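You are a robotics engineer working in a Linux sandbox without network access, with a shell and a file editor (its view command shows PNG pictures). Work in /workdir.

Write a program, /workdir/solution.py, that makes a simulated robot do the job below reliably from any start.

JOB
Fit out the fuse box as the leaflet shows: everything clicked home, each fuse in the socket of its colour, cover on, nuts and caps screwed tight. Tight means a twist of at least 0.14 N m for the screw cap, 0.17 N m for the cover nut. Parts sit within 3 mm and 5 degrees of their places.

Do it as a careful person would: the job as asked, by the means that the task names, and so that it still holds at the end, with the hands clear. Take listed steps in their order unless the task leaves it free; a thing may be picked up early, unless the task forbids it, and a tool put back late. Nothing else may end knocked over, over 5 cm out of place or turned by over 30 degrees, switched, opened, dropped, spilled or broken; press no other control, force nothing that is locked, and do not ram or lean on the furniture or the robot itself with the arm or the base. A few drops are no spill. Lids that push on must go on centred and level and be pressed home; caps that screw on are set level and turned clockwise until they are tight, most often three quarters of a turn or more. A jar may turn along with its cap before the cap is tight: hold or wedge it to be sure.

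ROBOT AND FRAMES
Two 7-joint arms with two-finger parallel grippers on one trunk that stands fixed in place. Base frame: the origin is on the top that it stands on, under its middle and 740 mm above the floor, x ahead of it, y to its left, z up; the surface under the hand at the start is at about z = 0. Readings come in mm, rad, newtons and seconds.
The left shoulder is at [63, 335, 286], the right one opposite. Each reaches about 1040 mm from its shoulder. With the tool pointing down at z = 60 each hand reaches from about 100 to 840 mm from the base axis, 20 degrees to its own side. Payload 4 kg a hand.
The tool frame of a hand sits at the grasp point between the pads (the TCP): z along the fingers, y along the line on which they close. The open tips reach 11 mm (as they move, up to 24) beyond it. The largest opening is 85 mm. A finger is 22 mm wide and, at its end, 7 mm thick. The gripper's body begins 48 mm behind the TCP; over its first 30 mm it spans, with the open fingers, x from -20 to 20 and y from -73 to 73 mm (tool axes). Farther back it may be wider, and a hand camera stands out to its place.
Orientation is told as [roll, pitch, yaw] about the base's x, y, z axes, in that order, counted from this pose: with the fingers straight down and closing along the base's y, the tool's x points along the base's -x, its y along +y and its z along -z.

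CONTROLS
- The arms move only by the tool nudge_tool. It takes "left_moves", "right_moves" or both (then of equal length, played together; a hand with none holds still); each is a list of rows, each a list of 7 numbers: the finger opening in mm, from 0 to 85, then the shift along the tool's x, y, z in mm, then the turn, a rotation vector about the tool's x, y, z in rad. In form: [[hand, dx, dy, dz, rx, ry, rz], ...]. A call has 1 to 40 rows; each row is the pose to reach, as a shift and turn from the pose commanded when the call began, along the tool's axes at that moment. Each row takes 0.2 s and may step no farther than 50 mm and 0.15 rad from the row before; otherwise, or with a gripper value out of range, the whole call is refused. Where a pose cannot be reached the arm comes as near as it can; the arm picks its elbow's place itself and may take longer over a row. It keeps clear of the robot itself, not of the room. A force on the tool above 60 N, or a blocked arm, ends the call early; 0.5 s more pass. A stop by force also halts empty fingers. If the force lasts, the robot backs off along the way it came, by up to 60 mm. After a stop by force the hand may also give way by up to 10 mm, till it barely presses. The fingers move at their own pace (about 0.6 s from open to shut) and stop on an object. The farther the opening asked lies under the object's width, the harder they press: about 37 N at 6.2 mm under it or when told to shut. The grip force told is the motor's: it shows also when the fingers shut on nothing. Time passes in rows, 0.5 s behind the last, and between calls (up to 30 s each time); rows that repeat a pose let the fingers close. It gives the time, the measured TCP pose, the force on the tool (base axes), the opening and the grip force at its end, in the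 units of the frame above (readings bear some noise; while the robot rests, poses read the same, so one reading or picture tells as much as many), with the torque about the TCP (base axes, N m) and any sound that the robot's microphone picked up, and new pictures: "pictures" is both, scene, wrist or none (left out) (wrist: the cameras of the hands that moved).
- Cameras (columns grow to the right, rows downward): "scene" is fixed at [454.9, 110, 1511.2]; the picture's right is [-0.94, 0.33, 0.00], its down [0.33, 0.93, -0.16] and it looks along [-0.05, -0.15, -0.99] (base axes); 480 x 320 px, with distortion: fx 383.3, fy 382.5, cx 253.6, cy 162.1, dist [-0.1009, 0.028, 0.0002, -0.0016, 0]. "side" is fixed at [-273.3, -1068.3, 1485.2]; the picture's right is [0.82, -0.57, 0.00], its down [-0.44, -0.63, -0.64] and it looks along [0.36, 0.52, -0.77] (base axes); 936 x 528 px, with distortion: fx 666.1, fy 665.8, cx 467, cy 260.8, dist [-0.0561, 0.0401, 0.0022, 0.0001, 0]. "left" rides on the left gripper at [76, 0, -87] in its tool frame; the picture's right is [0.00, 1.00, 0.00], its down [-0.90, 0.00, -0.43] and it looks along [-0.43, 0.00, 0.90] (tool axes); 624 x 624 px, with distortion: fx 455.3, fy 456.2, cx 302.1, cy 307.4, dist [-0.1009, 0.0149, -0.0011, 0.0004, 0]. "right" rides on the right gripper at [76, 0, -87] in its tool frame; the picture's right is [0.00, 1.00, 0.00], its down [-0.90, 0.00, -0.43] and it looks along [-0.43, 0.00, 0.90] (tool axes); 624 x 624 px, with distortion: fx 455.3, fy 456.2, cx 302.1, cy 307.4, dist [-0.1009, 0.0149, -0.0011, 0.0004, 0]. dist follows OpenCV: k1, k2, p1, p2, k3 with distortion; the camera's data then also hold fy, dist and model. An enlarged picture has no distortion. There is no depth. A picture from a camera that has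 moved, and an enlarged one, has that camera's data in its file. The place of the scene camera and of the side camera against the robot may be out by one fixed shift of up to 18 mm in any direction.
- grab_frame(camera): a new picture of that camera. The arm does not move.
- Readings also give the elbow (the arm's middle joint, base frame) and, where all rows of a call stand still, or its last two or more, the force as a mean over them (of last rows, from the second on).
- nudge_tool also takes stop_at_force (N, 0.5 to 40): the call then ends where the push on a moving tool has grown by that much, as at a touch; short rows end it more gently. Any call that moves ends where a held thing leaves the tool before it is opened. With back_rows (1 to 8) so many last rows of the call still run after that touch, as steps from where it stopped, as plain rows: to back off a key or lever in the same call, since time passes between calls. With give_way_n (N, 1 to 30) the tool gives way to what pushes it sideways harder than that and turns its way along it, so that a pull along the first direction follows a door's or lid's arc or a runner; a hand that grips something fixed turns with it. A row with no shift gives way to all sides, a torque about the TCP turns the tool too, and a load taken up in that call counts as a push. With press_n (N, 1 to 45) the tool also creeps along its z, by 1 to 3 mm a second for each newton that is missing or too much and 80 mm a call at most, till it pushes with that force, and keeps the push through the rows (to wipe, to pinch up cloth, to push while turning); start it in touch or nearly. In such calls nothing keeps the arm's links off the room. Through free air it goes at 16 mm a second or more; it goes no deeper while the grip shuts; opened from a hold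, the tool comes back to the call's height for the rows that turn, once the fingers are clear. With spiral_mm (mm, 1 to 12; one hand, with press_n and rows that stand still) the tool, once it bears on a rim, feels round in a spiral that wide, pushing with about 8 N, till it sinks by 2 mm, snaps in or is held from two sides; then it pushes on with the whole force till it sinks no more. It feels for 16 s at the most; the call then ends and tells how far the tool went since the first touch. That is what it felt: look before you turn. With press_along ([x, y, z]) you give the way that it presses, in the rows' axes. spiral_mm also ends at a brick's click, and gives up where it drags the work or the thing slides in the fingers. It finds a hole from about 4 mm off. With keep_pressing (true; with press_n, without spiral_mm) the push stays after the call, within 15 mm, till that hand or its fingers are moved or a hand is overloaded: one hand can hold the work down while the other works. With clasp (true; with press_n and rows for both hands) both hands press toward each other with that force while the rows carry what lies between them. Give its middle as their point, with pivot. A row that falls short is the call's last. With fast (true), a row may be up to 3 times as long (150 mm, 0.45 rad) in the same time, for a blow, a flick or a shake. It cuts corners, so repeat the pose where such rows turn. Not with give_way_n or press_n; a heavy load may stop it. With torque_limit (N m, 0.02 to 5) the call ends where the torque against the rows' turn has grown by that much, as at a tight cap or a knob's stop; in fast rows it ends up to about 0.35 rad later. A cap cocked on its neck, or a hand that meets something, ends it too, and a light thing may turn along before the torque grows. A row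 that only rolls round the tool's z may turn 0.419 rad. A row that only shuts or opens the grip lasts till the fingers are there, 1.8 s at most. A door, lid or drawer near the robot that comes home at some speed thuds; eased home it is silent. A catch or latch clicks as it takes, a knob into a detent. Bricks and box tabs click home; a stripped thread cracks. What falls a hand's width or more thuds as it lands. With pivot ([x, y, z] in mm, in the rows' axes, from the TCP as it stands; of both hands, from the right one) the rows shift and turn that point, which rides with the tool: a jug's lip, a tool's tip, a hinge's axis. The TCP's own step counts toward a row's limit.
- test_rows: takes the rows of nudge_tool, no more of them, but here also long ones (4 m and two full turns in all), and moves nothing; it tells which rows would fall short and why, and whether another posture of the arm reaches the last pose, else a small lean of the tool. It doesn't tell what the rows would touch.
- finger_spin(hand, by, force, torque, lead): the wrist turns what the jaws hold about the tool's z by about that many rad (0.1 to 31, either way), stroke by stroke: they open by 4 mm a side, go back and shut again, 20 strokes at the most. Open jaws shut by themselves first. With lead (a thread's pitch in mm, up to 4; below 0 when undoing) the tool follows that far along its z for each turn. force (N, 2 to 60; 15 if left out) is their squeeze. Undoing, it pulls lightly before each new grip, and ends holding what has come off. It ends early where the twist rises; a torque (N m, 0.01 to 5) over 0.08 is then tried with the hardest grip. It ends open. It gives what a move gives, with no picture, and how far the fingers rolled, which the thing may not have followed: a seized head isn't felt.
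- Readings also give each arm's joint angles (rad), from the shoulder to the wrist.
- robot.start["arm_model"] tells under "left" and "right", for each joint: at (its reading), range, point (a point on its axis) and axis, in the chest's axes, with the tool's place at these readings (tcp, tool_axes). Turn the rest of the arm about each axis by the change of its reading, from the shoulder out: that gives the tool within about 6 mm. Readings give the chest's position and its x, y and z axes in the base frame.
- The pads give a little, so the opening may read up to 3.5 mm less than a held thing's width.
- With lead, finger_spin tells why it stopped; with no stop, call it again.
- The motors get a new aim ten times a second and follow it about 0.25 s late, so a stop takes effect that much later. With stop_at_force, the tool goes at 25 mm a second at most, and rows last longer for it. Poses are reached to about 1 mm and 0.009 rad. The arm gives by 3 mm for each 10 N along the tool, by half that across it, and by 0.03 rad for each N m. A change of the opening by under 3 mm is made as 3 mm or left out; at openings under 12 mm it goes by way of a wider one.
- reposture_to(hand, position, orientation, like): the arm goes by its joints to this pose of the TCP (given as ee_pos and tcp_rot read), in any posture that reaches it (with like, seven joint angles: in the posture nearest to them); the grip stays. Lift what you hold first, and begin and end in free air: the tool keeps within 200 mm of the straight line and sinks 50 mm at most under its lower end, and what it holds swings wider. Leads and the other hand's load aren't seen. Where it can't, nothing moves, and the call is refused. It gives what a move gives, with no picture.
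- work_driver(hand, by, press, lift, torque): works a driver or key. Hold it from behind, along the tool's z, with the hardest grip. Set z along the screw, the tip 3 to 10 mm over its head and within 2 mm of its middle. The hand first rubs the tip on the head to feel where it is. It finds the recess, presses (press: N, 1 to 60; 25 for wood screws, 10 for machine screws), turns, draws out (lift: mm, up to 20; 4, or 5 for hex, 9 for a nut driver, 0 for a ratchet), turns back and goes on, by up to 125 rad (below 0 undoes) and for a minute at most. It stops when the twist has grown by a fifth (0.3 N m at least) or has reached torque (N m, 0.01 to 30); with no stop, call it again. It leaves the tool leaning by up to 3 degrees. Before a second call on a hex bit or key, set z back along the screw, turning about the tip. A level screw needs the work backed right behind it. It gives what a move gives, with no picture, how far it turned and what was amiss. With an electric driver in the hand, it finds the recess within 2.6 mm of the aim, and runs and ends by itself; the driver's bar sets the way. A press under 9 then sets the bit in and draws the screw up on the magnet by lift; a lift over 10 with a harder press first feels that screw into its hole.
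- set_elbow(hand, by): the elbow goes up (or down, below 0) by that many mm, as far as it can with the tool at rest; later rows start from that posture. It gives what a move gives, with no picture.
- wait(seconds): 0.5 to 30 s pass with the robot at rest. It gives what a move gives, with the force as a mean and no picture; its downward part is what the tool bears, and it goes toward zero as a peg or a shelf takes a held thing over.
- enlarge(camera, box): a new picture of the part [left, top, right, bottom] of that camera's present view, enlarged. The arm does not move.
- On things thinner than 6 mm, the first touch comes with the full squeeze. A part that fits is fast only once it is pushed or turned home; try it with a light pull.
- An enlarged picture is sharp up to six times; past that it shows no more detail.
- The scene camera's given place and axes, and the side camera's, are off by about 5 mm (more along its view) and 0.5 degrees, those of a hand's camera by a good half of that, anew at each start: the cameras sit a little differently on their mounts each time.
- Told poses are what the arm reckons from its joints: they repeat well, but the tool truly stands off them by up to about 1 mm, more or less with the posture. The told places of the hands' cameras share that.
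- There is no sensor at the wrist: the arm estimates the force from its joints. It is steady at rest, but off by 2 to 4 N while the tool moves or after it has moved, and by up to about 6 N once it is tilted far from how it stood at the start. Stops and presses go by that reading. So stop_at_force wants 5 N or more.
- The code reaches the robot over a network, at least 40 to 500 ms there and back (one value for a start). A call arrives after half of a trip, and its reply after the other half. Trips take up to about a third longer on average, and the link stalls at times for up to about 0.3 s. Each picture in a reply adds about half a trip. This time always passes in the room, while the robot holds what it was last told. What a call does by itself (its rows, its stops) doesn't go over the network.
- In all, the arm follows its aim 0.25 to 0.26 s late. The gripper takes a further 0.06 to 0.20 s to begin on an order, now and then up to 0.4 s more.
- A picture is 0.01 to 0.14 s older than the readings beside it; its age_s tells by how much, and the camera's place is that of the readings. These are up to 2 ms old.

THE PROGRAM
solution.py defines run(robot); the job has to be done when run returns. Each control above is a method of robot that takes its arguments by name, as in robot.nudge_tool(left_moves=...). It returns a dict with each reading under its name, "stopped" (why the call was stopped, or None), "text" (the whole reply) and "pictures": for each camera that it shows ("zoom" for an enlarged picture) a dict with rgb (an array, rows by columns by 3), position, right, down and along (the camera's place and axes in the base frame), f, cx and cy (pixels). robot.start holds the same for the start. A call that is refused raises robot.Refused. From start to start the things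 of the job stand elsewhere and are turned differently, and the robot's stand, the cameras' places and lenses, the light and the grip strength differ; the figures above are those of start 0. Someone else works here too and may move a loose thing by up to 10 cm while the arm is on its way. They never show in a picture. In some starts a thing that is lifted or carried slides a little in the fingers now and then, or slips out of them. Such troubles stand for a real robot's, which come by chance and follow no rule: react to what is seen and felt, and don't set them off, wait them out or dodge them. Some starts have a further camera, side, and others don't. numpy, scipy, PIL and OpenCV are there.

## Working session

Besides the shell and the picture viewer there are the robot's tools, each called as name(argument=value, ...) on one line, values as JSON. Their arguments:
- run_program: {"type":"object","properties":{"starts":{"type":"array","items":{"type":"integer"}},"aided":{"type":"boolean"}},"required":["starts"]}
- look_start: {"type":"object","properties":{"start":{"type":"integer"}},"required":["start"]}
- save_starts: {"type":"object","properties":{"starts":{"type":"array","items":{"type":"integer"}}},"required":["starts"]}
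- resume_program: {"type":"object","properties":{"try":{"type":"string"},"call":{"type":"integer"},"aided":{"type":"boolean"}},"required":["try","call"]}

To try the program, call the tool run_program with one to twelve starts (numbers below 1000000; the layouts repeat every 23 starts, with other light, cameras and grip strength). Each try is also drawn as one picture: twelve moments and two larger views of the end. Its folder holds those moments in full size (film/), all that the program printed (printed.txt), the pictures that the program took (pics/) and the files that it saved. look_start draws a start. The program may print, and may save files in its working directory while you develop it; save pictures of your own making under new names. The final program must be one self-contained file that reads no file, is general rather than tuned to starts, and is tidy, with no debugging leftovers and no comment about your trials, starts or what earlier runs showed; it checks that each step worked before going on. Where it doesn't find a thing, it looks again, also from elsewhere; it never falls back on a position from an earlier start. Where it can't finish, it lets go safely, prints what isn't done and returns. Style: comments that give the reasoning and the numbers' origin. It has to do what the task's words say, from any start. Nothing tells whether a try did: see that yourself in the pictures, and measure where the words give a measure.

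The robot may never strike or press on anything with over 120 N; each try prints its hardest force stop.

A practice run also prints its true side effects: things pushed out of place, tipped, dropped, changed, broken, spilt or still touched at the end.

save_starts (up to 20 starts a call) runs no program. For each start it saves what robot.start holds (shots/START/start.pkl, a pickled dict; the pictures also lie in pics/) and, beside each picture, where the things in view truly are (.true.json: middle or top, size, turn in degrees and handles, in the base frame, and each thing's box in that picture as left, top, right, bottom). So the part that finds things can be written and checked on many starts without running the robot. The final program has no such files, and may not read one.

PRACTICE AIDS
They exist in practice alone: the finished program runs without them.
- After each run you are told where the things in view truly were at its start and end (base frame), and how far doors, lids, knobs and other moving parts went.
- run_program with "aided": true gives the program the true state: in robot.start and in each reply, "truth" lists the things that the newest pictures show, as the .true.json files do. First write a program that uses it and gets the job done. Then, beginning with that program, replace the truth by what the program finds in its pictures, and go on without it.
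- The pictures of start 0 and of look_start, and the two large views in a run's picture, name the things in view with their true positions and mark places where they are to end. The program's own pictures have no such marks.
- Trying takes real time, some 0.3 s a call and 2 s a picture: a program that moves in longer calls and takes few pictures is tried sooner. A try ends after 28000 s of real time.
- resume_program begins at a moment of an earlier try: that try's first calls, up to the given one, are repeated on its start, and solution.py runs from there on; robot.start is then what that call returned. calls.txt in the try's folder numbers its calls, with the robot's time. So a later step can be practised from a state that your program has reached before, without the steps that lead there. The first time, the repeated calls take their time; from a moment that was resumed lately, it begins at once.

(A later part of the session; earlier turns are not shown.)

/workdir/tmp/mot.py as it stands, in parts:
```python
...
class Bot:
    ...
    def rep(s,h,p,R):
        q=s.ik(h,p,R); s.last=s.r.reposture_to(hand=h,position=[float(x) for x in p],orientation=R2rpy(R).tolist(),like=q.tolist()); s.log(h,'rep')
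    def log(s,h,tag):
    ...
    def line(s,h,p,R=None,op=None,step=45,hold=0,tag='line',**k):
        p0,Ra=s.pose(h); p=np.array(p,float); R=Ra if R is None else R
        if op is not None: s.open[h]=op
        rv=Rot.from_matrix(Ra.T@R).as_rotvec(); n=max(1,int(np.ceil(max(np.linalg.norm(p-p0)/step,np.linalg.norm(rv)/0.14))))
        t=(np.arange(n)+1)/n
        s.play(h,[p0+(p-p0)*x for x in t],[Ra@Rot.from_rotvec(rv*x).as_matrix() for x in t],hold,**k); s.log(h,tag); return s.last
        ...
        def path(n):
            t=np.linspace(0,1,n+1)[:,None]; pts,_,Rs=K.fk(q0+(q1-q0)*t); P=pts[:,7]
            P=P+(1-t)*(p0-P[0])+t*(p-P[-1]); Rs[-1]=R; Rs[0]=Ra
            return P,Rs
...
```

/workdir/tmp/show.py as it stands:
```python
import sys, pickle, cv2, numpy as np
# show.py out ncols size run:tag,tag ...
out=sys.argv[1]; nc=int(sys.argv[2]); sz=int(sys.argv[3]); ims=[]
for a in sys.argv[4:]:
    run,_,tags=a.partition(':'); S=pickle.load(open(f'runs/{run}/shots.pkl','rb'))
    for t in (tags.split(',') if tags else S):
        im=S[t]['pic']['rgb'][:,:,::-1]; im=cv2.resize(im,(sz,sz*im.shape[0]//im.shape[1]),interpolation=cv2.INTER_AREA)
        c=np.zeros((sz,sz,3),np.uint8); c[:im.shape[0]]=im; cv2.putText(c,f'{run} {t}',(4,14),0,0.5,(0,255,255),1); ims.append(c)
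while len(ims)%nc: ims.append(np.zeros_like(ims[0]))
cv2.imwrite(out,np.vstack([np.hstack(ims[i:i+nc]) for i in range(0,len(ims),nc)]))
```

View /workdir/tmp/m.png

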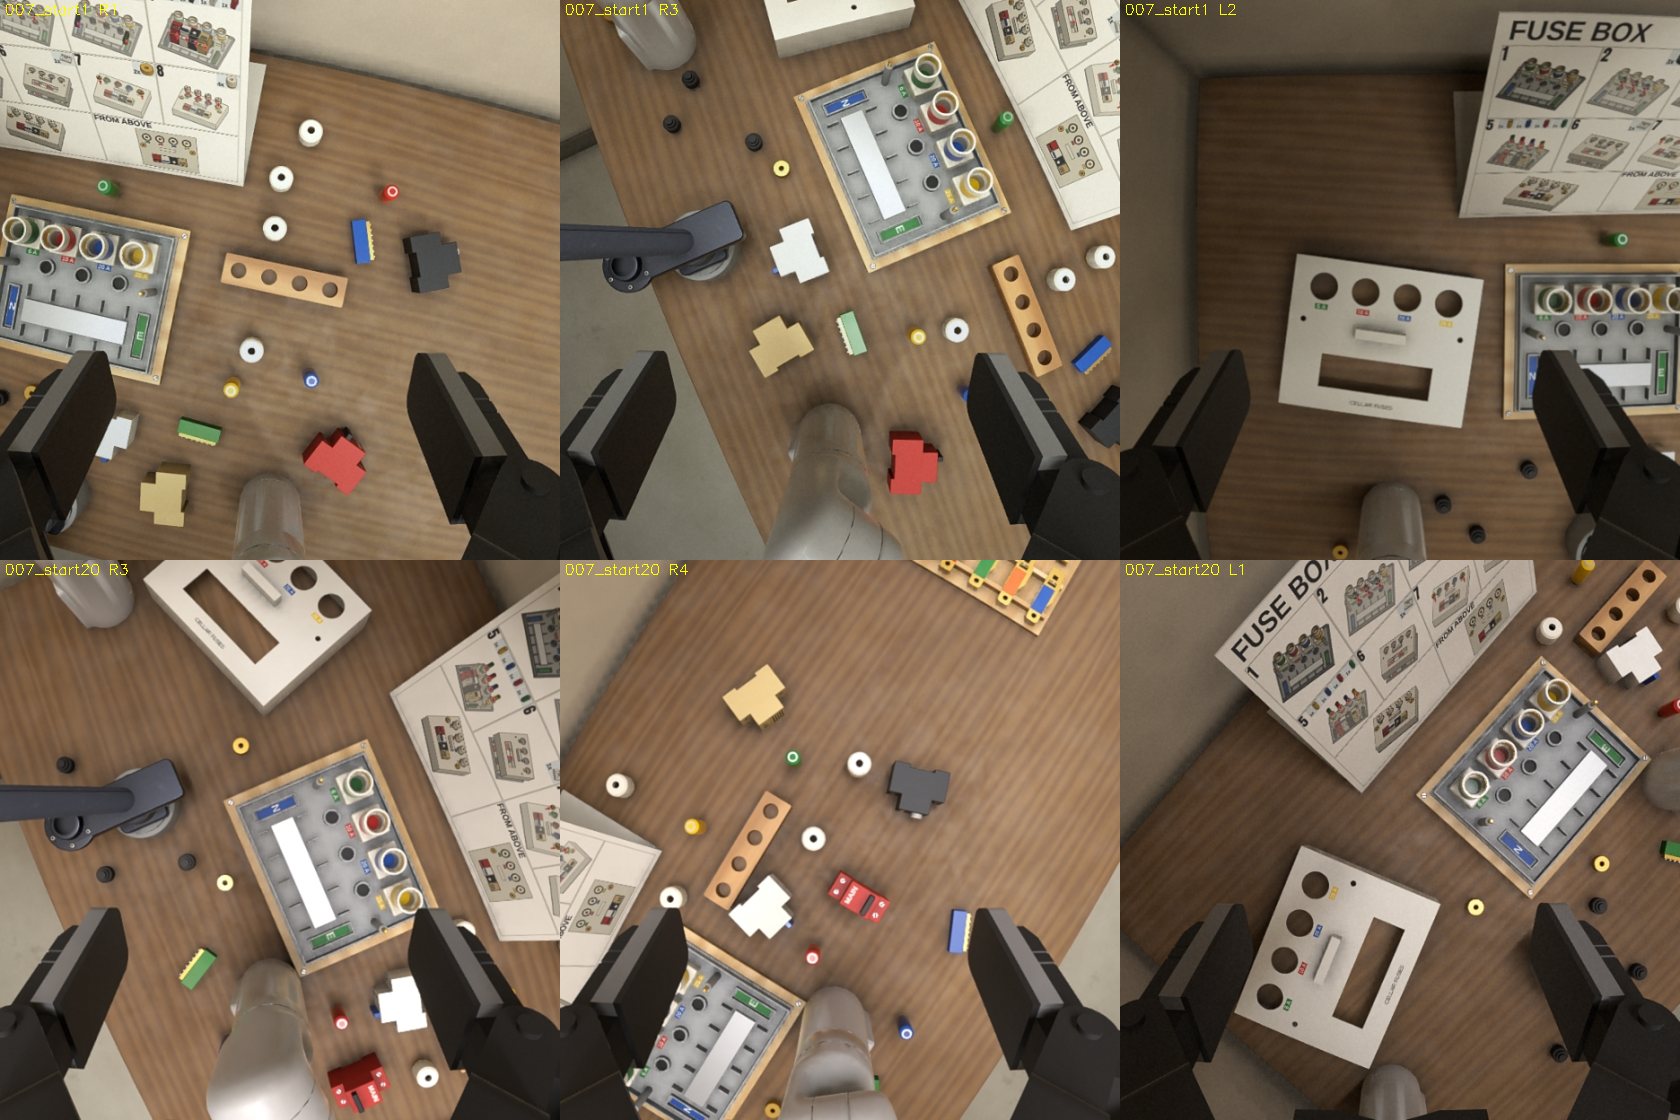

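```bash
cd /workdir; python3 tmp/show.py tmp/m.png 3 560 008_start0:sock,grom,nut,grip1,grip2,box3
```

```text
(no output)
```

View /workdir/tmp/m.png

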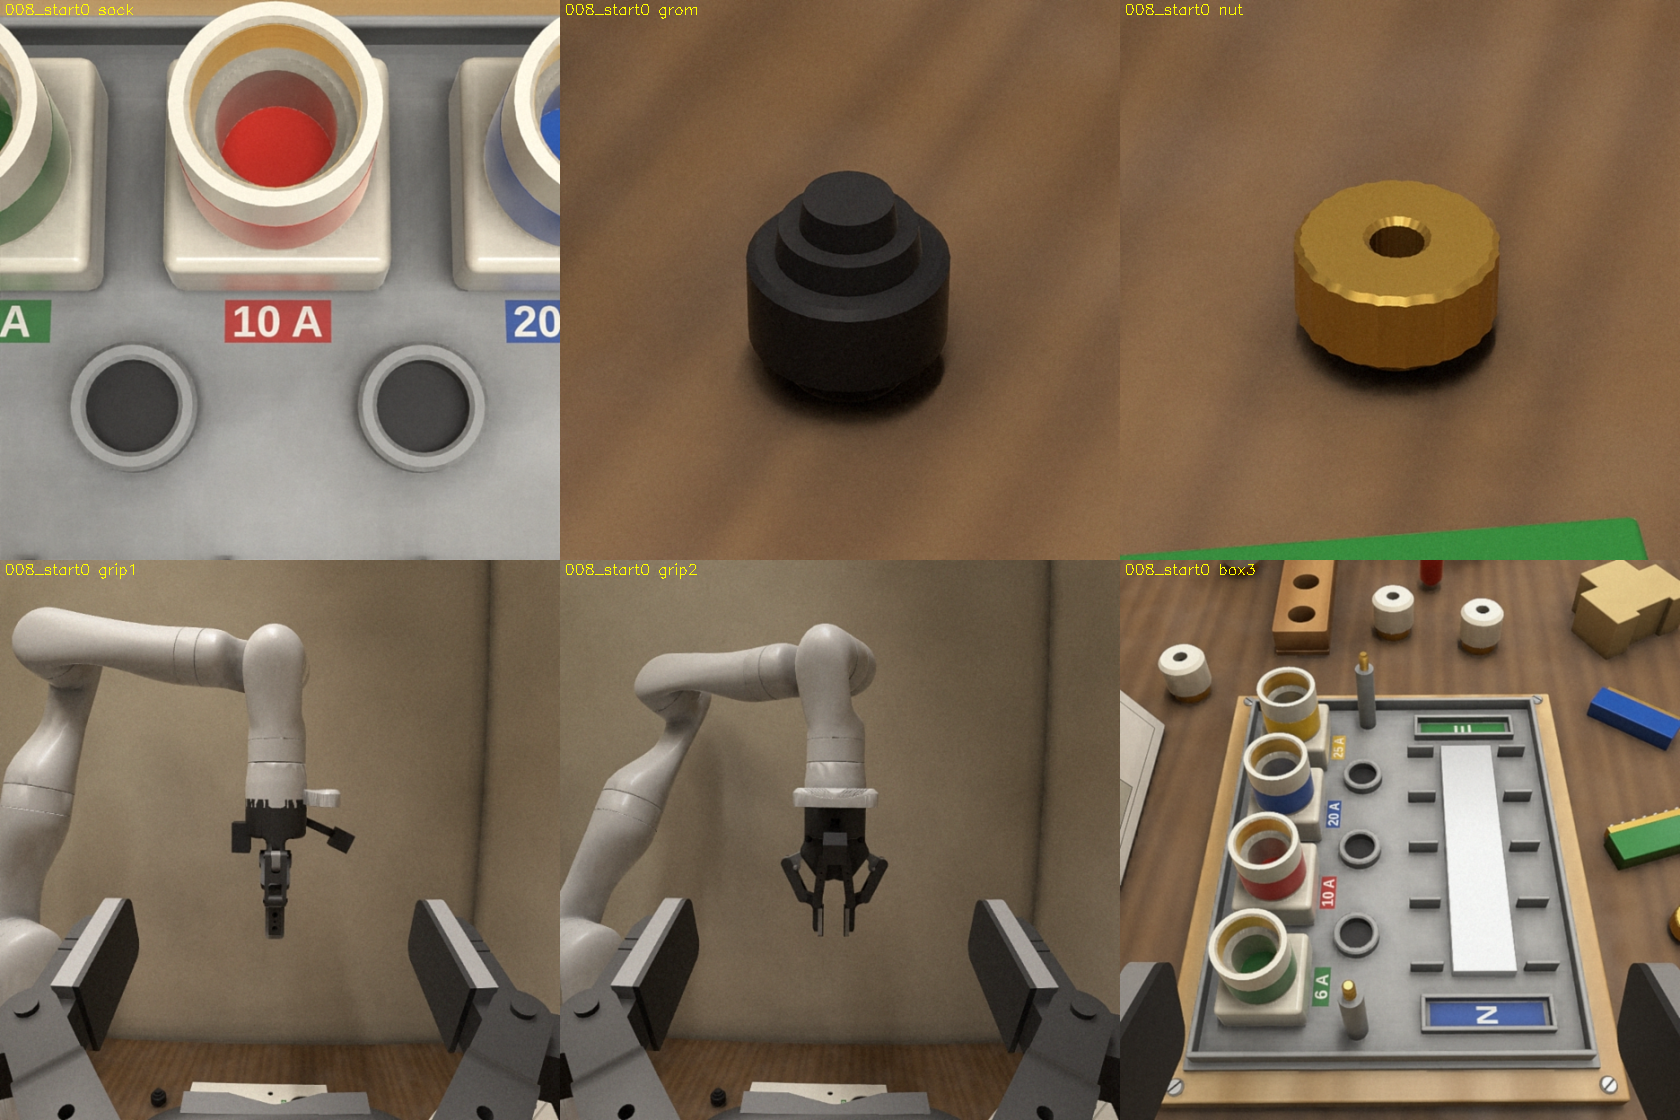

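```bash
cd /workdir; cat > tmp/util.py <<'E'
import pickle, numpy as np, cv2
def project(c,P):
    d=P-c['position']; z=d@c['along']; x=d@c['right']/z; y=d@c['down']/z
    if 'dist' in c:
        k1,k2,p1,p2,k3=c['dist']; r2=x*x+y*y; g=1+k1*r2+k2*r2*r2+k3*r2**3
        x,y=x*g+2*p1*x*y+p2*(r2+2*x*x), y*g+p1*(r2+2*y*y)+2*p2*x*y
    return np.stack([c['f']*x+c['cx'],c.get('fy',c['f'])*y+c['cy']],-1)
def plane(c,o,u,v,ur,vr,res,grid=10,gain=1.):
    U,V=np.meshgrid(np.arange(*ur,res),np.arange(*vr,res))
    P=np.array(o)+U[...,None]*np.array(u)+V[...,None]*np.array(v); uv=project(c,P).astype(np.float32)
    im=np.clip(cv2.remap(c['rgb'],uv[...,0],uv[...,1],cv2.INTER_CUBIC)[:,:,::-1]*float(gain),0,255).astype(np.uint8).copy()
    if grid:
        o2=im.copy()
        for a in np.arange(np.ceil(ur[0]/grid)*grid,ur[1],grid):
            x=int(round((a-ur[0])/res)); cv2.line(o2,(x,0),(x,im.shape[0]),(255,255,0),1); cv2.putText(im,'%g'%a,(x+1,10),0,0.35,(0,255,255),1)
        for a in np.arange(np.ceil(vr[0]/grid)*grid,vr[1],grid):
            y=int(round((a-vr[0])/res)); cv2.line(o2,(0,y),(im.shape[1],y),(255,255,0),1); cv2.putText(im,'%g'%a,(1,y-1),0,0.35,(0,255,255),1)
        im=cv2.addWeighted(im,0.75,o2,0.25,0)
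    return im
E
cat > tmp/g.py <<'E'
import sys; sys.path.insert(0,'tmp')
from util import *
S=pickle.load(open('runs/008_start0/shots.pkl','rb'))
a=plane(S['grip1']['pic'],[400.2,330.9,349],[1,0,0],[0,0,-1],(-100,120),(-380,40),0.5,20,1.8)
b=plane(S['grip2']['pic'],[399.7,330,349.5],[1,0,0],[0,0,-1],(-100,100),(-380,40),0.5,20,1.8)
O=pickle.load(open('runs/005_start0/elb_top.pkl','rb'))[0]
t=np.radians(85); u=np.array([np.cos(t),np.sin(t),0]); v=np.array([np.sin(t),-np.cos(t),0])
c=plane(O,[337,-534,36],u,v,(-50,50),(-52.5,52.5),0.125,10)
cv2.imwrite('tmp/m.png',np.hstack([a,b,c]))
E
python3 tmp/g.py
```

```text
(no output)
```

View /workdir/tmp/m.png

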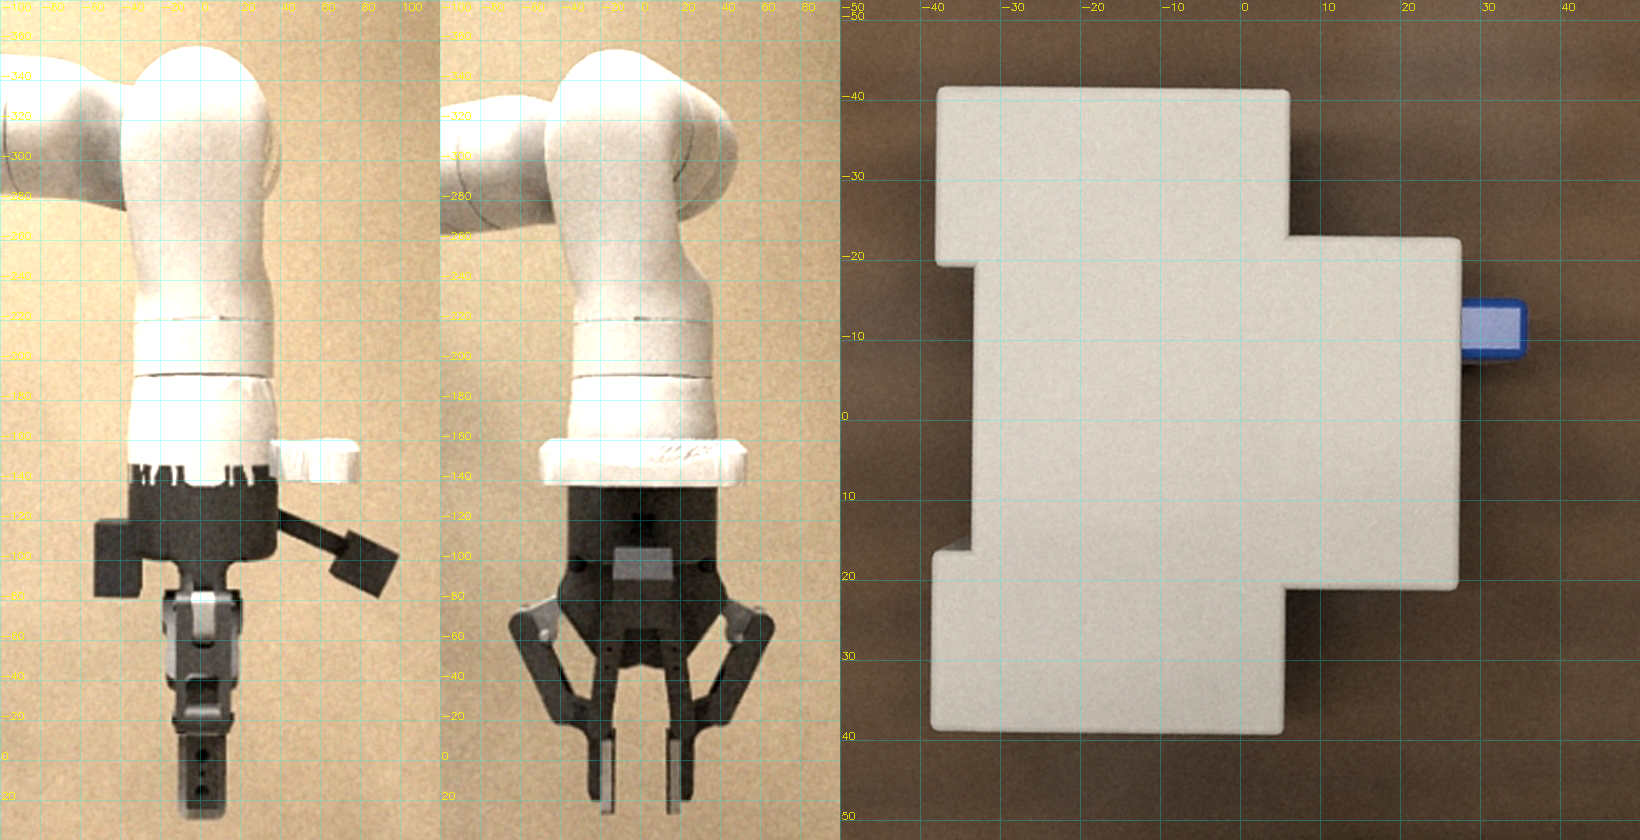

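```bash
cd /workdir; cat > tmp/g.py <<'E'
import sys; sys.path.insert(0,'tmp')
from util import *
S=pickle.load(open('runs/008_start0/shots.pkl','rb'))
a=plane(S['box5']['pic'],[368,-35,14],[0,-1,0],[-1,0,0],(-155,155),(-130,130),0.33,20)
b=plane(S['cov1']['pic'],[380,267,55],[0,-1,0],[-1,0,0],(-145,145),(-130,130),0.33,20)
cv2.imwrite('tmp/m.png',np.hstack([a,b]))
# plane sweep: agreement of gradients between views, by height, for patches
views=['box1','box2','box3','box4','box5','box6','box7']
def sweep(name,X,Y,half,zs,views=views,o=(368,-35)):
    best=[]
    for z in zs:
        G=[]
        for v in views:
            im=plane(S[v]['pic'],[o[0]+Y,o[1]-X,z],[0,-1,0],[-1,0,0],(-half[0],half[0]),(-half[1],half[1]),0.5,0).astype(np.float32).mean(2)
            im=cv2.GaussianBlur(im,(0,0),1.5); g=np.hypot(cv2.Sobel(im,-1,1,0),cv2.Sobel(im,-1,0,1)); g-=g.mean(); G.append(g/np.linalg.norm(g))
        best.append(np.linalg.norm(np.mean(G,0)))
    print(name,zs[int(np.argmax(best))],'%.2f'%max(best))
zs=np.arange(0,100,1.)
sweep('label',-27,17,(14,7),zs); sweep('screw',-134,-109,(8,8),zs); sweep('rail',-60,-50,(12,22),zs); sweep('N',-103,-50,(6,10),zs)
sweep('grom',0,20,(15,13),zs); sweep('sock',-28,70,(22,22),zs); sweep('stud',-110,20,(8,8),zs)
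E
python3 tmp/g.py
```

```text
label 11.0 0.75
screw 88.0 0.60
rail 71.0 0.59
N 16.0 0.66
grom 19.0 0.51
sock 70.0 0.54
stud 99.0 0.52/workdir/tmp/g.py:15: RuntimeWarning: invalid value encountered in divide
  im=cv2.GaussianBlur(im,(0,0),1.5); g=np.hypot(cv2.Sobel(im,-1,1,0),cv2.Sobel(im,-1,0,1)); g-=g.mean(); G.append(g/np.linalg.norm(g))
```

View /workdir/tmp/m.png

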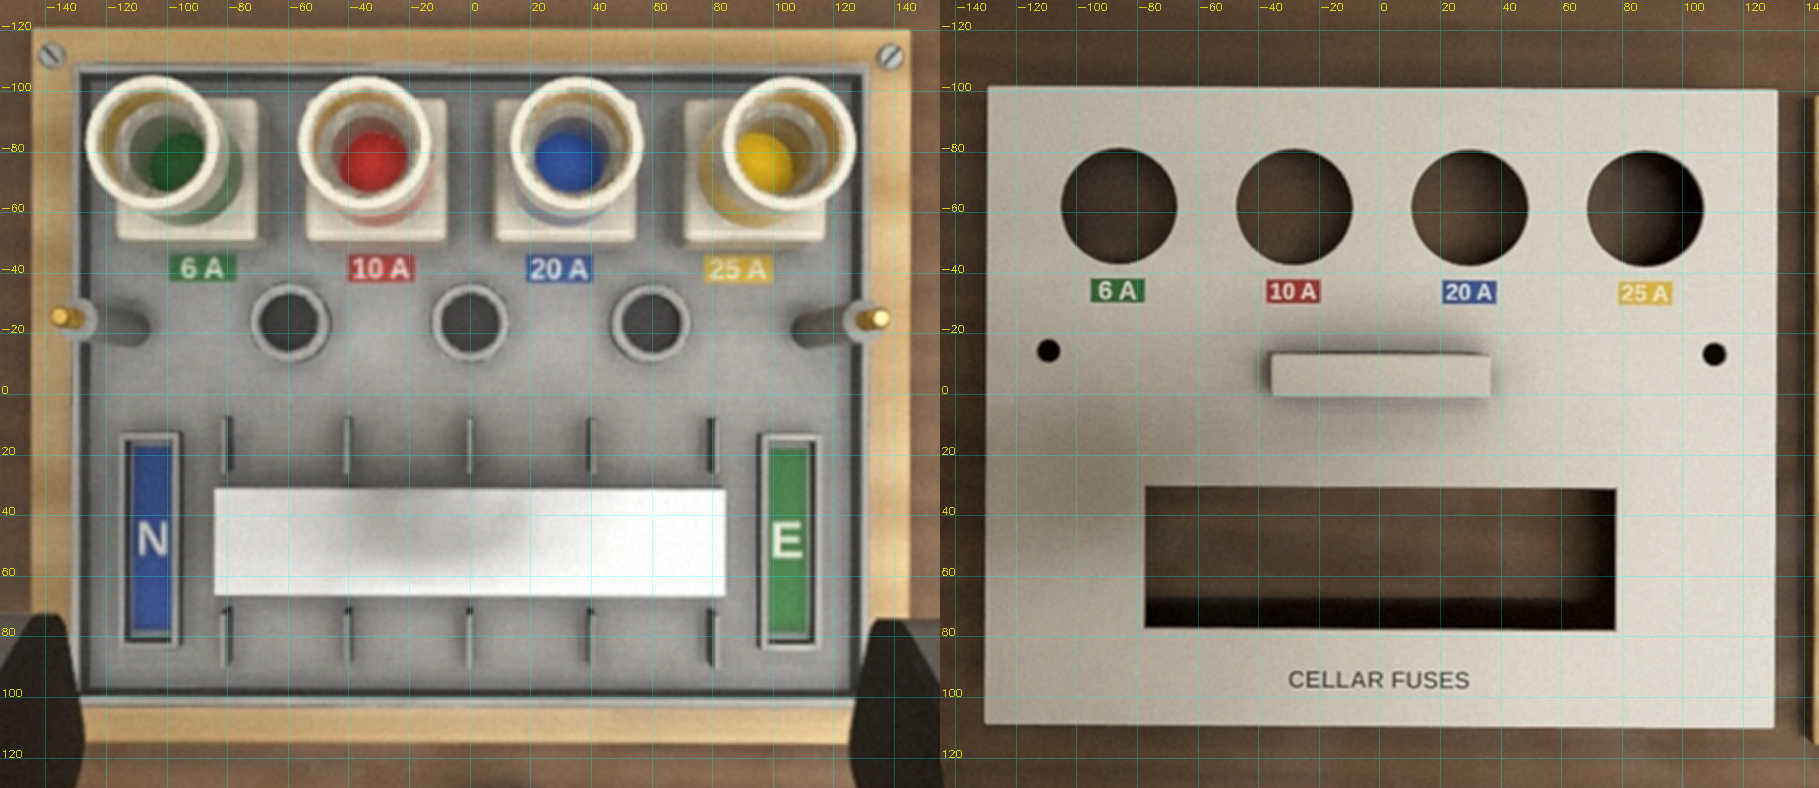

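```bash
cd /workdir; cat > tmp/geo.py <<'E'
"""development: parametric edge fit to measure geometry"""
import pickle, numpy as np, cv2
from scipy.spatial.transform import Rotation as Rot
from scipy.optimize import least_squares
np.set_printoptions(precision=2,suppress=True,linewidth=150)
def T_(p=(0,0,0),rv=(0,0,0)):
    T=np.eye(4); T[:3,:3]=Rot.from_rotvec(rv).as_matrix(); T[:3,3]=p; return T
class View:
    def __init__(s,c):
        s.K=np.array([[c['f'],0,c['cx']],[0,c.get('fy',c['f']),c['cy']],[0,0,1.]]); s.rgb=c['rgb']
        if 'dist' in c: s.rgb=cv2.undistort(c['rgb'],s.K,np.array(c['dist']))
        s.T=np.eye(4); s.T[:3,:3]=Rot.from_matrix(np.c_[c['right'],c['down'],c['along']]).as_matrix(); s.T[:3,3]=c['position']
        s.f=cv2.GaussianBlur(s.rgb.astype(np.float32),(0,0),0.7)
    def proj(s,P,D=np.eye(4)):
        T=s.T@D; Q=(P-T[:3,3])@T[:3,:3]; return (Q@s.K.T)[:,:2]/Q[:,2:]
def rect(x0,x1,y0,y1,z,n=12):
    c=np.array([[x0,y0,z],[x1,y0,z],[x1,y1,z],[x0,y1,z],[x0,y0,z]],float); t=np.linspace(.12,.88,n)[:,None]
    return np.vstack([np.c_[a+(b-a)*t,np.tile((b-a)/np.linalg.norm(b-a),(n,1))] for a,b in zip(c[:-1],c[1:])])
def seg(a,b,n=8):
    a,b=np.array(a,float),np.array(b,float); t=np.linspace(.15,.85,n)[:,None]; return np.c_[a+(b-a)*t,np.tile((b-a)/np.linalg.norm(b-a),(n,1))]
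def circ(x,y,r,z,n=24):
    t=np.arange(n)*2*np.pi/n; return np.c_[x+r*np.cos(t),y+r*np.sin(t),z+0*t,-np.sin(t),np.cos(t),0*t]
def match(v,uv,nrm,k):
    d=np.arange(-k-1,k+1.01,.5); tn=np.c_[-nrm[:,1],nrm[:,0]]; pr=0
    for o in(-1.5,0,1.5):
        g=(uv[:,None]+d[None,:,None]*nrm[:,None]+o*tn[:,None]).astype(np.float32); pr=pr+cv2.remap(v.f,g[...,0],g[...,1],cv2.INTER_LINEAR)/3
    g=np.linalg.norm(pr[:,2:]-pr[:,:-2],axis=2); d=d[1:-1]
    pk=(g[:,1:-1]>=g[:,2:])&(g[:,1:-1]>g[:,:-2]); sc=np.where(pk,np.minimum(g[:,1:-1],40)*np.exp(-.5*(d[1:-1]/(.6*k))**2),0)
    i=sc.argmax(1)+1; r=np.arange(len(uv)); a,b,c=g[r,i-1],g[r,i],g[r,i+1]
    off=d[i]+.5*.5*(a-c)/np.minimum(a-2*b+c,-1e-6)
    ok=(sc.max(1)>4)&(uv>5).all(1)&(uv<v.rgb.shape[1]-5).all(1)
    return uv+off[:,None]*nrm,ok
def fit(views,build,par,fixed=(),ks=(8,6,4,3,2,2),vis=None,perview=True,prior=None):
    names=[n for n in par if n not in fixed]; nv=len(views)
    x=np.r_[[par[n] for n in names],np.zeros(3*nv)]; x0=x.copy()
    def un(x):
        P=dict(par); P.update(zip(names,x)); return P
    def geom(x):
        P=un(x); E=build(P); T=T_([P['x'],P['y'],0],[0,0,np.radians(P['yaw'])])
        return E[:,:3]@T[:3,:3].T+T[:3,3],E[:,3:6]@T[:3,:3].T,T_([P['cx'],P['cy'],P['cz']],np.radians([P['rx'],P['ry'],P['rz']])),E,T
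    for k in ks:
        W,Tn,D,E,T=geom(x); M=[]
        for j,v in enumerate(views):
            o=x[len(names)+3*j:][:3]; uv=v.proj(W+o,D); t=v.proj(W+o+Tn*.1,D)-uv; t/=np.linalg.norm(t,axis=1)[:,None]; n=np.c_[t[:,1],-t[:,0]]
            m,ok=match(v,uv,n,k*max(1,v.K[0,0]/700))
            if vis: ok&=vis(un(x),E,(np.linalg.inv(T)@v.T[:,3])[:3])
            M.append((m[ok],n[ok],ok))
        def res(x):
            W,_,D,_,_=geom(x); r=[((v.proj(W[ok]+x[len(names)+3*j:][:3],D)-m)*n).sum(1)/max(1,v.K[0,0]/700) for j,(v,(m,n,ok)) in enumerate(zip(views,M))]
            return np.r_[np.concatenate(r),x[len(names):]*(1. if perview else 50),(x-x0)[:len(names)]*.03]
        R=least_squares(res,x,loss='soft_l1',f_scale=.4,max_nfev=12); x=R.x
    P=un(x); print({n:round(float(P[n]),2) for n in names},'med',np.median(np.abs(R.fun))); print(x[len(names):].reshape(-1,3).round(1).tolist())
    W,Tn,D,E,T=geom(x); ims=[]
    for j,v in enumerate(views):
        im=cv2.resize(v.rgb[:,:,::-1],None,fx=2,fy=2,interpolation=cv2.INTER_CUBIC)
        for u in v.proj(W+x[len(names)+3*j:][:3],D)[M[j][2]]: cv2.circle(im,(int(round(2*u[0]+.5)),int(round(2*u[1]+.5))),1,(255,0,255),-1)
        ims.append(im)
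    return P,ims
def blocked(E,cam,boxes):
    P=E[:,:3]; d=cam-P; d/=np.linalg.norm(d,axis=1)[:,None]; P=P+d*1.5; hit=np.zeros(len(P),bool)
    for b in boxes:
        lo,hi=np.array(b[::2]),np.array(b[1::2]); a,c=(lo-P)/d,(hi-P)/d
        t0,t1=np.minimum(a,c).max(1),np.maximum(a,c).min(1); hit|=(t1>np.maximum(t0,0))
    return hit
E
cat > tmp/gbox.py <<'E'
import sys; sys.path.insert(0,'tmp')
from geo import *
S=pickle.load(open('runs/008_start0/shots.pkl','rb'))
V=[View(S[k]['pic']) for k in ['box1','box2','box3','box4','box5','box6','box7','sock']]
for k in('box_top','box_obl','box_obl2'): V.append(View(pickle.load(open(f'runs/005_start0/{k}.pkl','rb'))[0]))
def build(p):
    E=[rect(-p['bw'],p['bw'],-p['bh'],p['bh'],p['bz'],20),rect(-p['rw'],p['rw'],p['ry0']-p['rh'],p['ry0']+p['rh'],p['rz0'])]
    for i in(-1.5,-.5,.5,1.5):
        x=i*p['sp']; E+=[rect(x-p['lw'],x+p['lw'],p['ly']-p['lh'],p['ly']+p['lh'],p['fz'],5),circ(x,p['sy'],p['sro'],p['sz']),circ(x,p['sy'],p['sri'],p['sz'])]
    return np.vstack(E)
def vis(p,E,cam):
    B=[(i*58-20,i*58+20,44,88,14,68) for i in(-1.5,-.5,.5,1.5)]+[(s*110-6,s*110+6,12,24,14,70) for s in(-1,1)]+[(-128,128,-103,103,0,18)]
    b=blocked(E,cam,B[:-1]); b|=blocked(E,cam,B[-1:])&(E[:,2]<12)&(np.abs(E[:,:2])>[130,105]).any(1)
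    return ~b|(E[:,2]>60)
par=dict(x=368,y=-35,yaw=-90,cx=0,cy=0,cz=0,rx=0,ry=0,rz=0,bw=144,bh=118,bz=10,rw=82,ry0=-50,rh=17.5,rz0=20,sp=58,lw=11,ly=38,lh=4.3,fz=14,sy=66,sro=18,sri=15,sz=70)
P,ims=fit(V,build,par,fixed=[k for k in par if k not in('x','y','cx','cy','cz','rx','ry','rz')],vis=vis,ks=(10,8,6))
P,ims=fit(V,build,P,vis=vis,ks=(6,5,4,3,2,2))
pickle.dump(P,open('tmp/boxpar.pkl','wb'))
cv2.imwrite('tmp/m.png',np.hstack([ims[2][200:1200,100:1150],ims[8][200:1200,50:1200]]))
E
python3 tmp/gbox.py
```

```text
{'x': 372.76, 'y': -35.27, 'cx': -1.25, 'cy': -3.11, 'cz': 3.81, 'rx': -0.17, 'ry': 0.26, 'rz': -0.03} med 0.6805377733635577
[[-4.2, 0.3, -2.0], [0.9, 1.0, -0.1], [-0.2, -0.1, -0.4], [0.4, -0.0, 0.7], [0.2, -0.1, 1.1], [-0.2, 0.3, 1.9], [1.7, -1.3, 1.3], [-0.1, 0.2, 0.6], [-7.1, 0.1, 1.7], [4.5, -0.1, -13.7], [-3.2, -5.7, -10.3]]
{'x': 373.94, 'y': -35.26, 'yaw': -90.07, 'cx': 0.05, 'cy': -3.88, 'cz': 3.84, 'rx': -0.1, 'ry': 0.01, 'rz': -0.02, 'bw': 144.66, 'bh': 117.63, 'bz': 10.77, 'rw': 81.44, 'ry0': -49.92, 'rh': 17.02, 'rz0': 22.49, 'sp': 57.99, 'lw': 10.96, 'ly': 37.97, 'lh': 4.52, 'fz': 15.59, 'sy': 66.07, 'sro': 18.07, 'sri': 15.15, 'sz': 71.37} med 0.16315724654914898
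[[-0.2, -0.4, -0.2], [0.3, 0.0, -0.3], [-0.8, 0.3, 0.4], [0.0, 0.1, -0.1], [0.2, 0.1, -0.1], [-0.1, -0.0, 0.3], [0.2, -0.0, -0.1], [-0.2, 0.0, -0.0], [0.0, -0.3, -0.0], [0.1, 0.1, -0.4], [0.1, 0.0, 1.1]]
```

```bash
cd /workdir; cat > tmp/gbox2.py <<'E'
exec(open('tmp/gbox.py').read().split('par=dict')[0])
P=pickle.load(open('tmp/boxpar.pkl','rb')); b0=build
def build(p):
    E=[b0(p)]
    for i in(-1,0,1): E+=[circ(i*p['gp'],p['gy'],p['gri'],p['gz']),circ(i*p['gp'],p['gy'],p['gro'],p['gz'])]
    for s in(-1,1):
        E+=[rect(s*p['px']-p['pw'],s*p['px']+p['pw'],p['py']-p['ph'],p['py']+p['ph'],p['pz'],6),rect(s*p['px']-p['pwi'],s*p['px']+p['pwi'],p['py']-p['phi'],p['py']+p['phi'],p['pz'],6)]
        E+=[circ(s*p['tx'],p['ty'],p['tr'],p['tz'],12),circ(s*p['tx'],p['ty'],p['ur'],p['uz'],12)]
    E+=[rect(-p['mw'],p['mw'],-p['mh'],p['mh'],p['mz']),rect(-p['mwi'],p['mwi'],-p['mhi'],p['mhi'],p['mz'])]
    return np.vstack(E)
def vis(p,E,cam):
    B=[(i*58-20,i*58+20,44,88,14,68) for i in(-1.5,-.5,.5,1.5)]+[(s*110-6,s*110+6,12,24,14,60) for s in(-1,1)]
    return ~blocked(E,cam,B)|(E[:,2]>60)
new=dict(gp=58,gy=20,gri=9.8,gro=12,gz=20.5,px=103,py=-50,pw=10,ph=35,pwi=7.6,phi=32.6,pz=21.5,tx=110,ty=18,tr=6,tz=67,ur=2.8,uz=84,mw=127,mh=102,mz=22,mwi=124,mhi=99)
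P.update(new)
P,ims=fit(V,build,P,vis=vis,ks=(4,3,2,2,1.5))
pickle.dump(P,open('tmp/boxpar2.pkl','wb'))
cv2.imwrite('tmp/m.png',np.hstack([ims[2][250:1200,100:1150],ims[9][150:1100,0:900]]))
E
python3 tmp/gbox2.py
```

```text
{'x': 373.96, 'y': -35.27, 'yaw': -90.09, 'cx': 0.04, 'cy': -3.93, 'cz': 3.66, 'rx': -0.11, 'ry': 0.01, 'rz': -0.02, 'bw': 144.73, 'bh': 117.7, 'bz': 10.72, 'rw': 81.48, 'ry0': -49.97, 'rh': 17.03, 'rz0': 22.48, 'sp': 58.02, 'lw': 10.96, 'ly': 37.96, 'lh': 4.52, 'fz': 15.59, 'sy': 66.08, 'sro': 18.07, 'sri': 15.17, 'sz': 71.39, 'gp': 58.01, 'gy': 19.97, 'gri': 9.23, 'gro': 12.24, 'gz': 21.42, 'px': 103.03, 'py': -50.03, 'pw': 9.66, 'ph': 34.59, 'pwi': 7.55, 'phi': 32.54, 'pz': 20.97, 'tx': 109.84, 'ty': 18.02, 'tr': 5.98, 'tz': 65.49, 'ur': 1.77, 'uz': 78.61, 'mw': 126.17, 'mh': 98.81, 'mz': 24.73, 'mwi': 123.84, 'mhi': 98.81} med 0.17289797988550662
[[-0.3, -0.4, -0.1], [0.2, 0.0, -0.1], [-0.7, 0.3, 0.4], [0.0, 0.0, -0.0], [0.2, 0.1, 0.0], [-0.1, -0.0, 0.2], [0.1, -0.0, -0.1], [-0.2, 0.1, -0.1], [0.0, -0.4, -0.2], [0.1, 0.1, -0.4], [0.1, 0.1, 1.1]]
```

View /workdir/tmp/m.png

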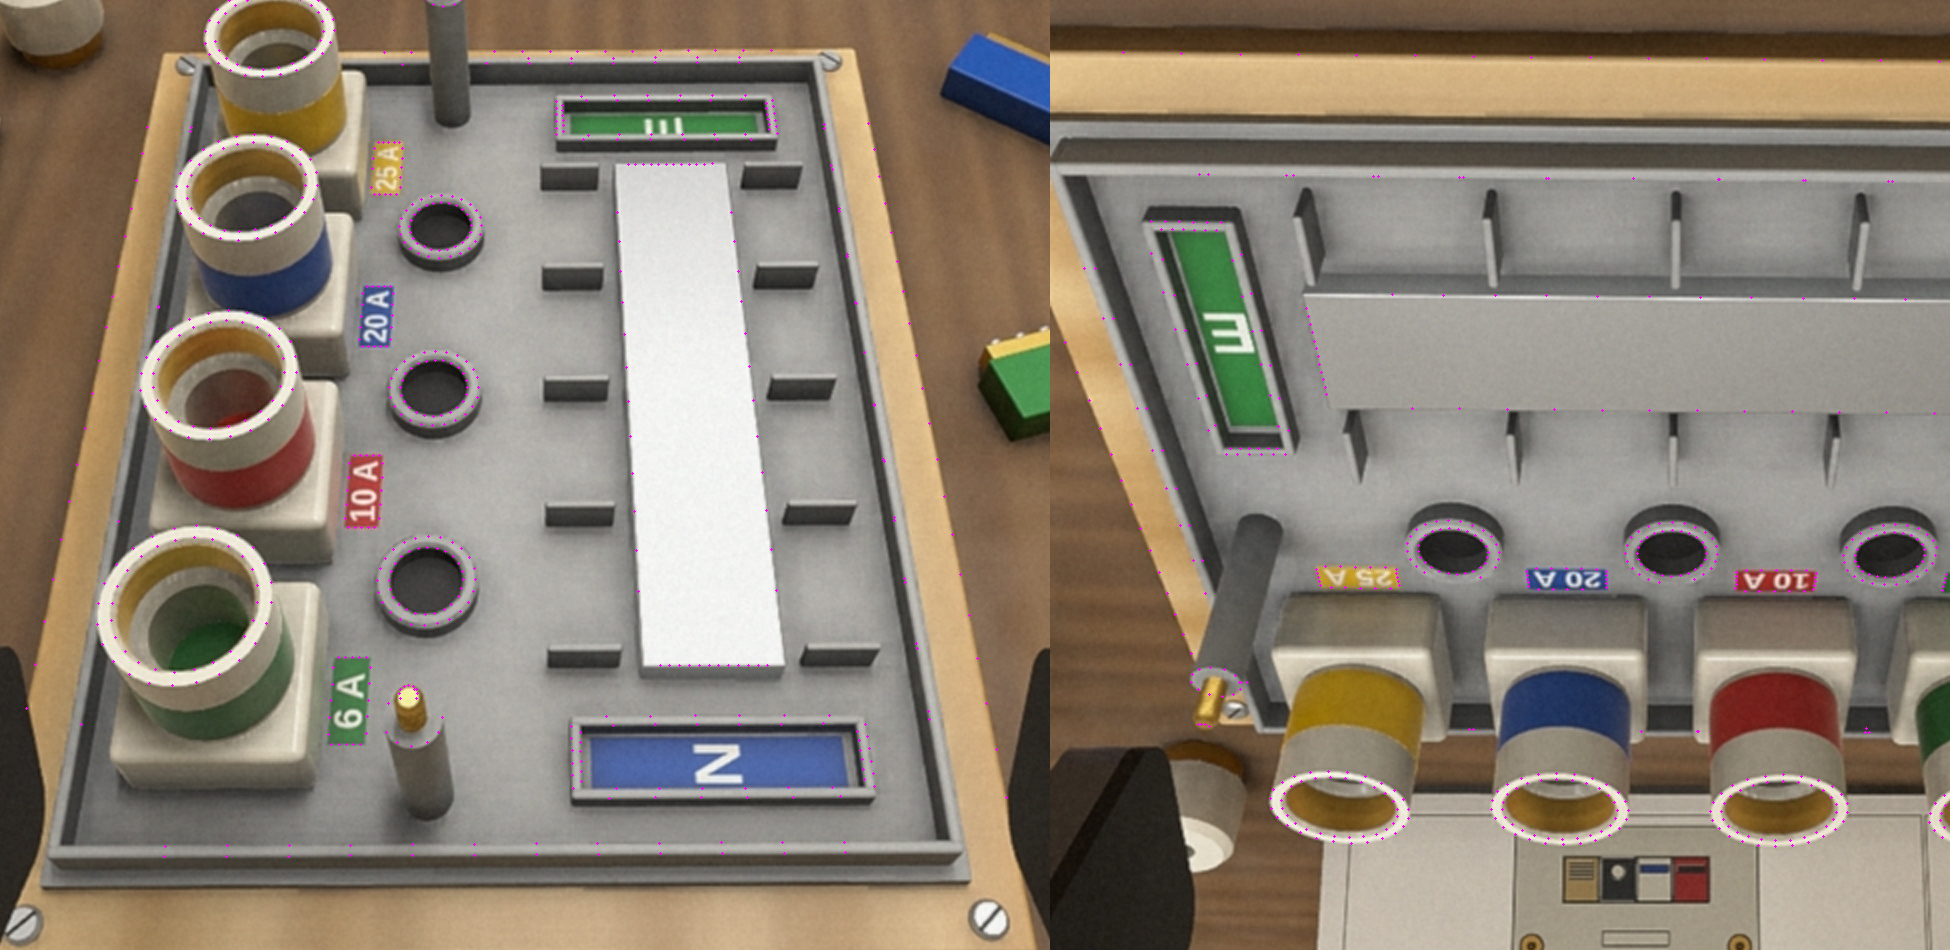

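```bash
cd /workdir; cat > tmp/gbox3.py <<'E'
exec(open('tmp/gbox.py').read().split('par=dict')[0])
P=pickle.load(open('tmp/boxpar2.pkl','rb')); b0=build
def build(p):
    E=[b0(p)]
    for i in range(-2,3):
        for s in(-1,1):
            for t in(-1,1): E+=[seg([i*p['fp']+t*p['ft'],-50+s*23,p['fh']],[i*p['fp']+t*p['ft'],-50+s*39,p['fh']],4)]
    for i in(-1.5,-.5,.5,1.5): E+=[seg([i*58-18,66-p['kw'],p['kz']],[i*58+18,66-p['kw'],p['kz']],5)]
    return np.vstack(E)
P.update(fp=38.5,ft=.8,fh=24,kw=22,kz=32)
Q,ims=fit(V,build,P,vis=vis,ks=(3,2,2,1.5,1.5),fixed=[k for k in P if k not in('fp','ft','fh','kw','kz')])
V=[View(S[k]['pic']) for k in ['cov1','cov2']]+[View(pickle.load(open(f'runs/005_start0/{k}.pkl','rb'))[0]) for k in('cover_top','cover_obl')]
def build(p):
    E=[rect(-p['w'],p['w'],-p['h'],p['h'],p['z'],20),rect(-p['ww'],p['ww'],p['wy']-p['wh'],p['wy']+p['wh'],p['z']),rect(-p['hw'],p['hw'],p['hy']-p['hh'],p['hy']+p['hh'],p['hz'],8)]
    for i in(-1.5,-.5,.5,1.5):
        x=i*58; E+=[circ(x,66,p['r'],p['z']),rect(x-p['lw'],x+p['lw'],p['ly']-p['lh'],p['ly']+p['lh'],p['z'],5)]
    for s in(-1,1): E+=[circ(s*110,18,p['sr'],p['z'],12)]
    return np.vstack(E)
C={k:P[k] for k in('cx','cy','cz','rx','ry','rz')}; fx=list(C)
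C.update(x=380,y=267,yaw=-90,w=130,h=105,z=53,ww=77,wy=-50,wh=23.5,hw=35,hy=10,hh=7,hz=70,r=19,lw=9,ly=38,lh=4,sr=4)
C,ims=fit(V,build,C,fixed=fx,ks=(6,4,3,2,2))
E
python3 tmp/gbox3.py
cat > tmp/g.py <<'E'
import sys; sys.path.insert(0,'tmp')
from util import *
S=pickle.load(open('runs/008_start0/shots.pkl','rb'))
O=pickle.load(open('runs/005_start0/ebar_obl.pkl','rb'))[0]
t=np.radians(-73); u=np.array([np.cos(t),np.sin(t),0]); v=np.array([np.sin(t),-np.cos(t),0])
O['position']=O['position']+0.04*O['right']-3.93*O['down']+3.66*O['along']
ims=[plane(O,[205,-51,14],u,v,(-20,20),(-40,40),0.125,5)]
for k,c in(('grom',[129,8,0]),('nut',[199,15,0])):
    p=S[k]['pic']; d=np.array(c)-p['position']; d[2]=0; d/=np.linalg.norm(d)
    ims.append(plane(p,c,np.cross(d,[0,0,1]),[0,0,-1],(-25,25),(-50,30),0.125,5,1.8))
cv2.imwrite('tmp/m.png',np.hstack(ims))
E
python3 tmp/g.py
```

```text
{'fp': 38.57, 'ft': -0.0, 'fh': 25.39, 'kw': 21.75, 'kz': 35.1} med 0.18814817040065546
[[-0.2, -0.3, -0.2], [0.3, 0.1, -0.3], [-0.8, 0.3, 0.4], [0.0, 0.0, 0.0], [0.2, 0.1, -0.1], [-0.1, -0.0, 0.3], [0.2, -0.0, -0.1], [-0.2, 0.1, -0.1], [0.0, -0.3, -0.1], [0.0, 0.1, -0.3], [0.1, 0.1, 1.2]]
{'x': 378.93, 'y': 266.57, 'yaw': -90.27, 'w': 130.54, 'h': 105.51, 'z': 50.82, 'ww': 77.88, 'wy': -49.85, 'wh': 23.5, 'hw': 34.57, 'hy': 10.08, 'hh': 6.62, 'hz': 68.09, 'r': 19.17, 'lw': 8.94, 'ly': 38.18, 'lh': 3.95, 'sr': 3.76} med 0.10566036588167436
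[[-0.0, -0.0, -0.0], [0.1, 0.2, -0.1], [-0.1, -0.0, -0.2], [0.0, -0.1, 0.4]]
```

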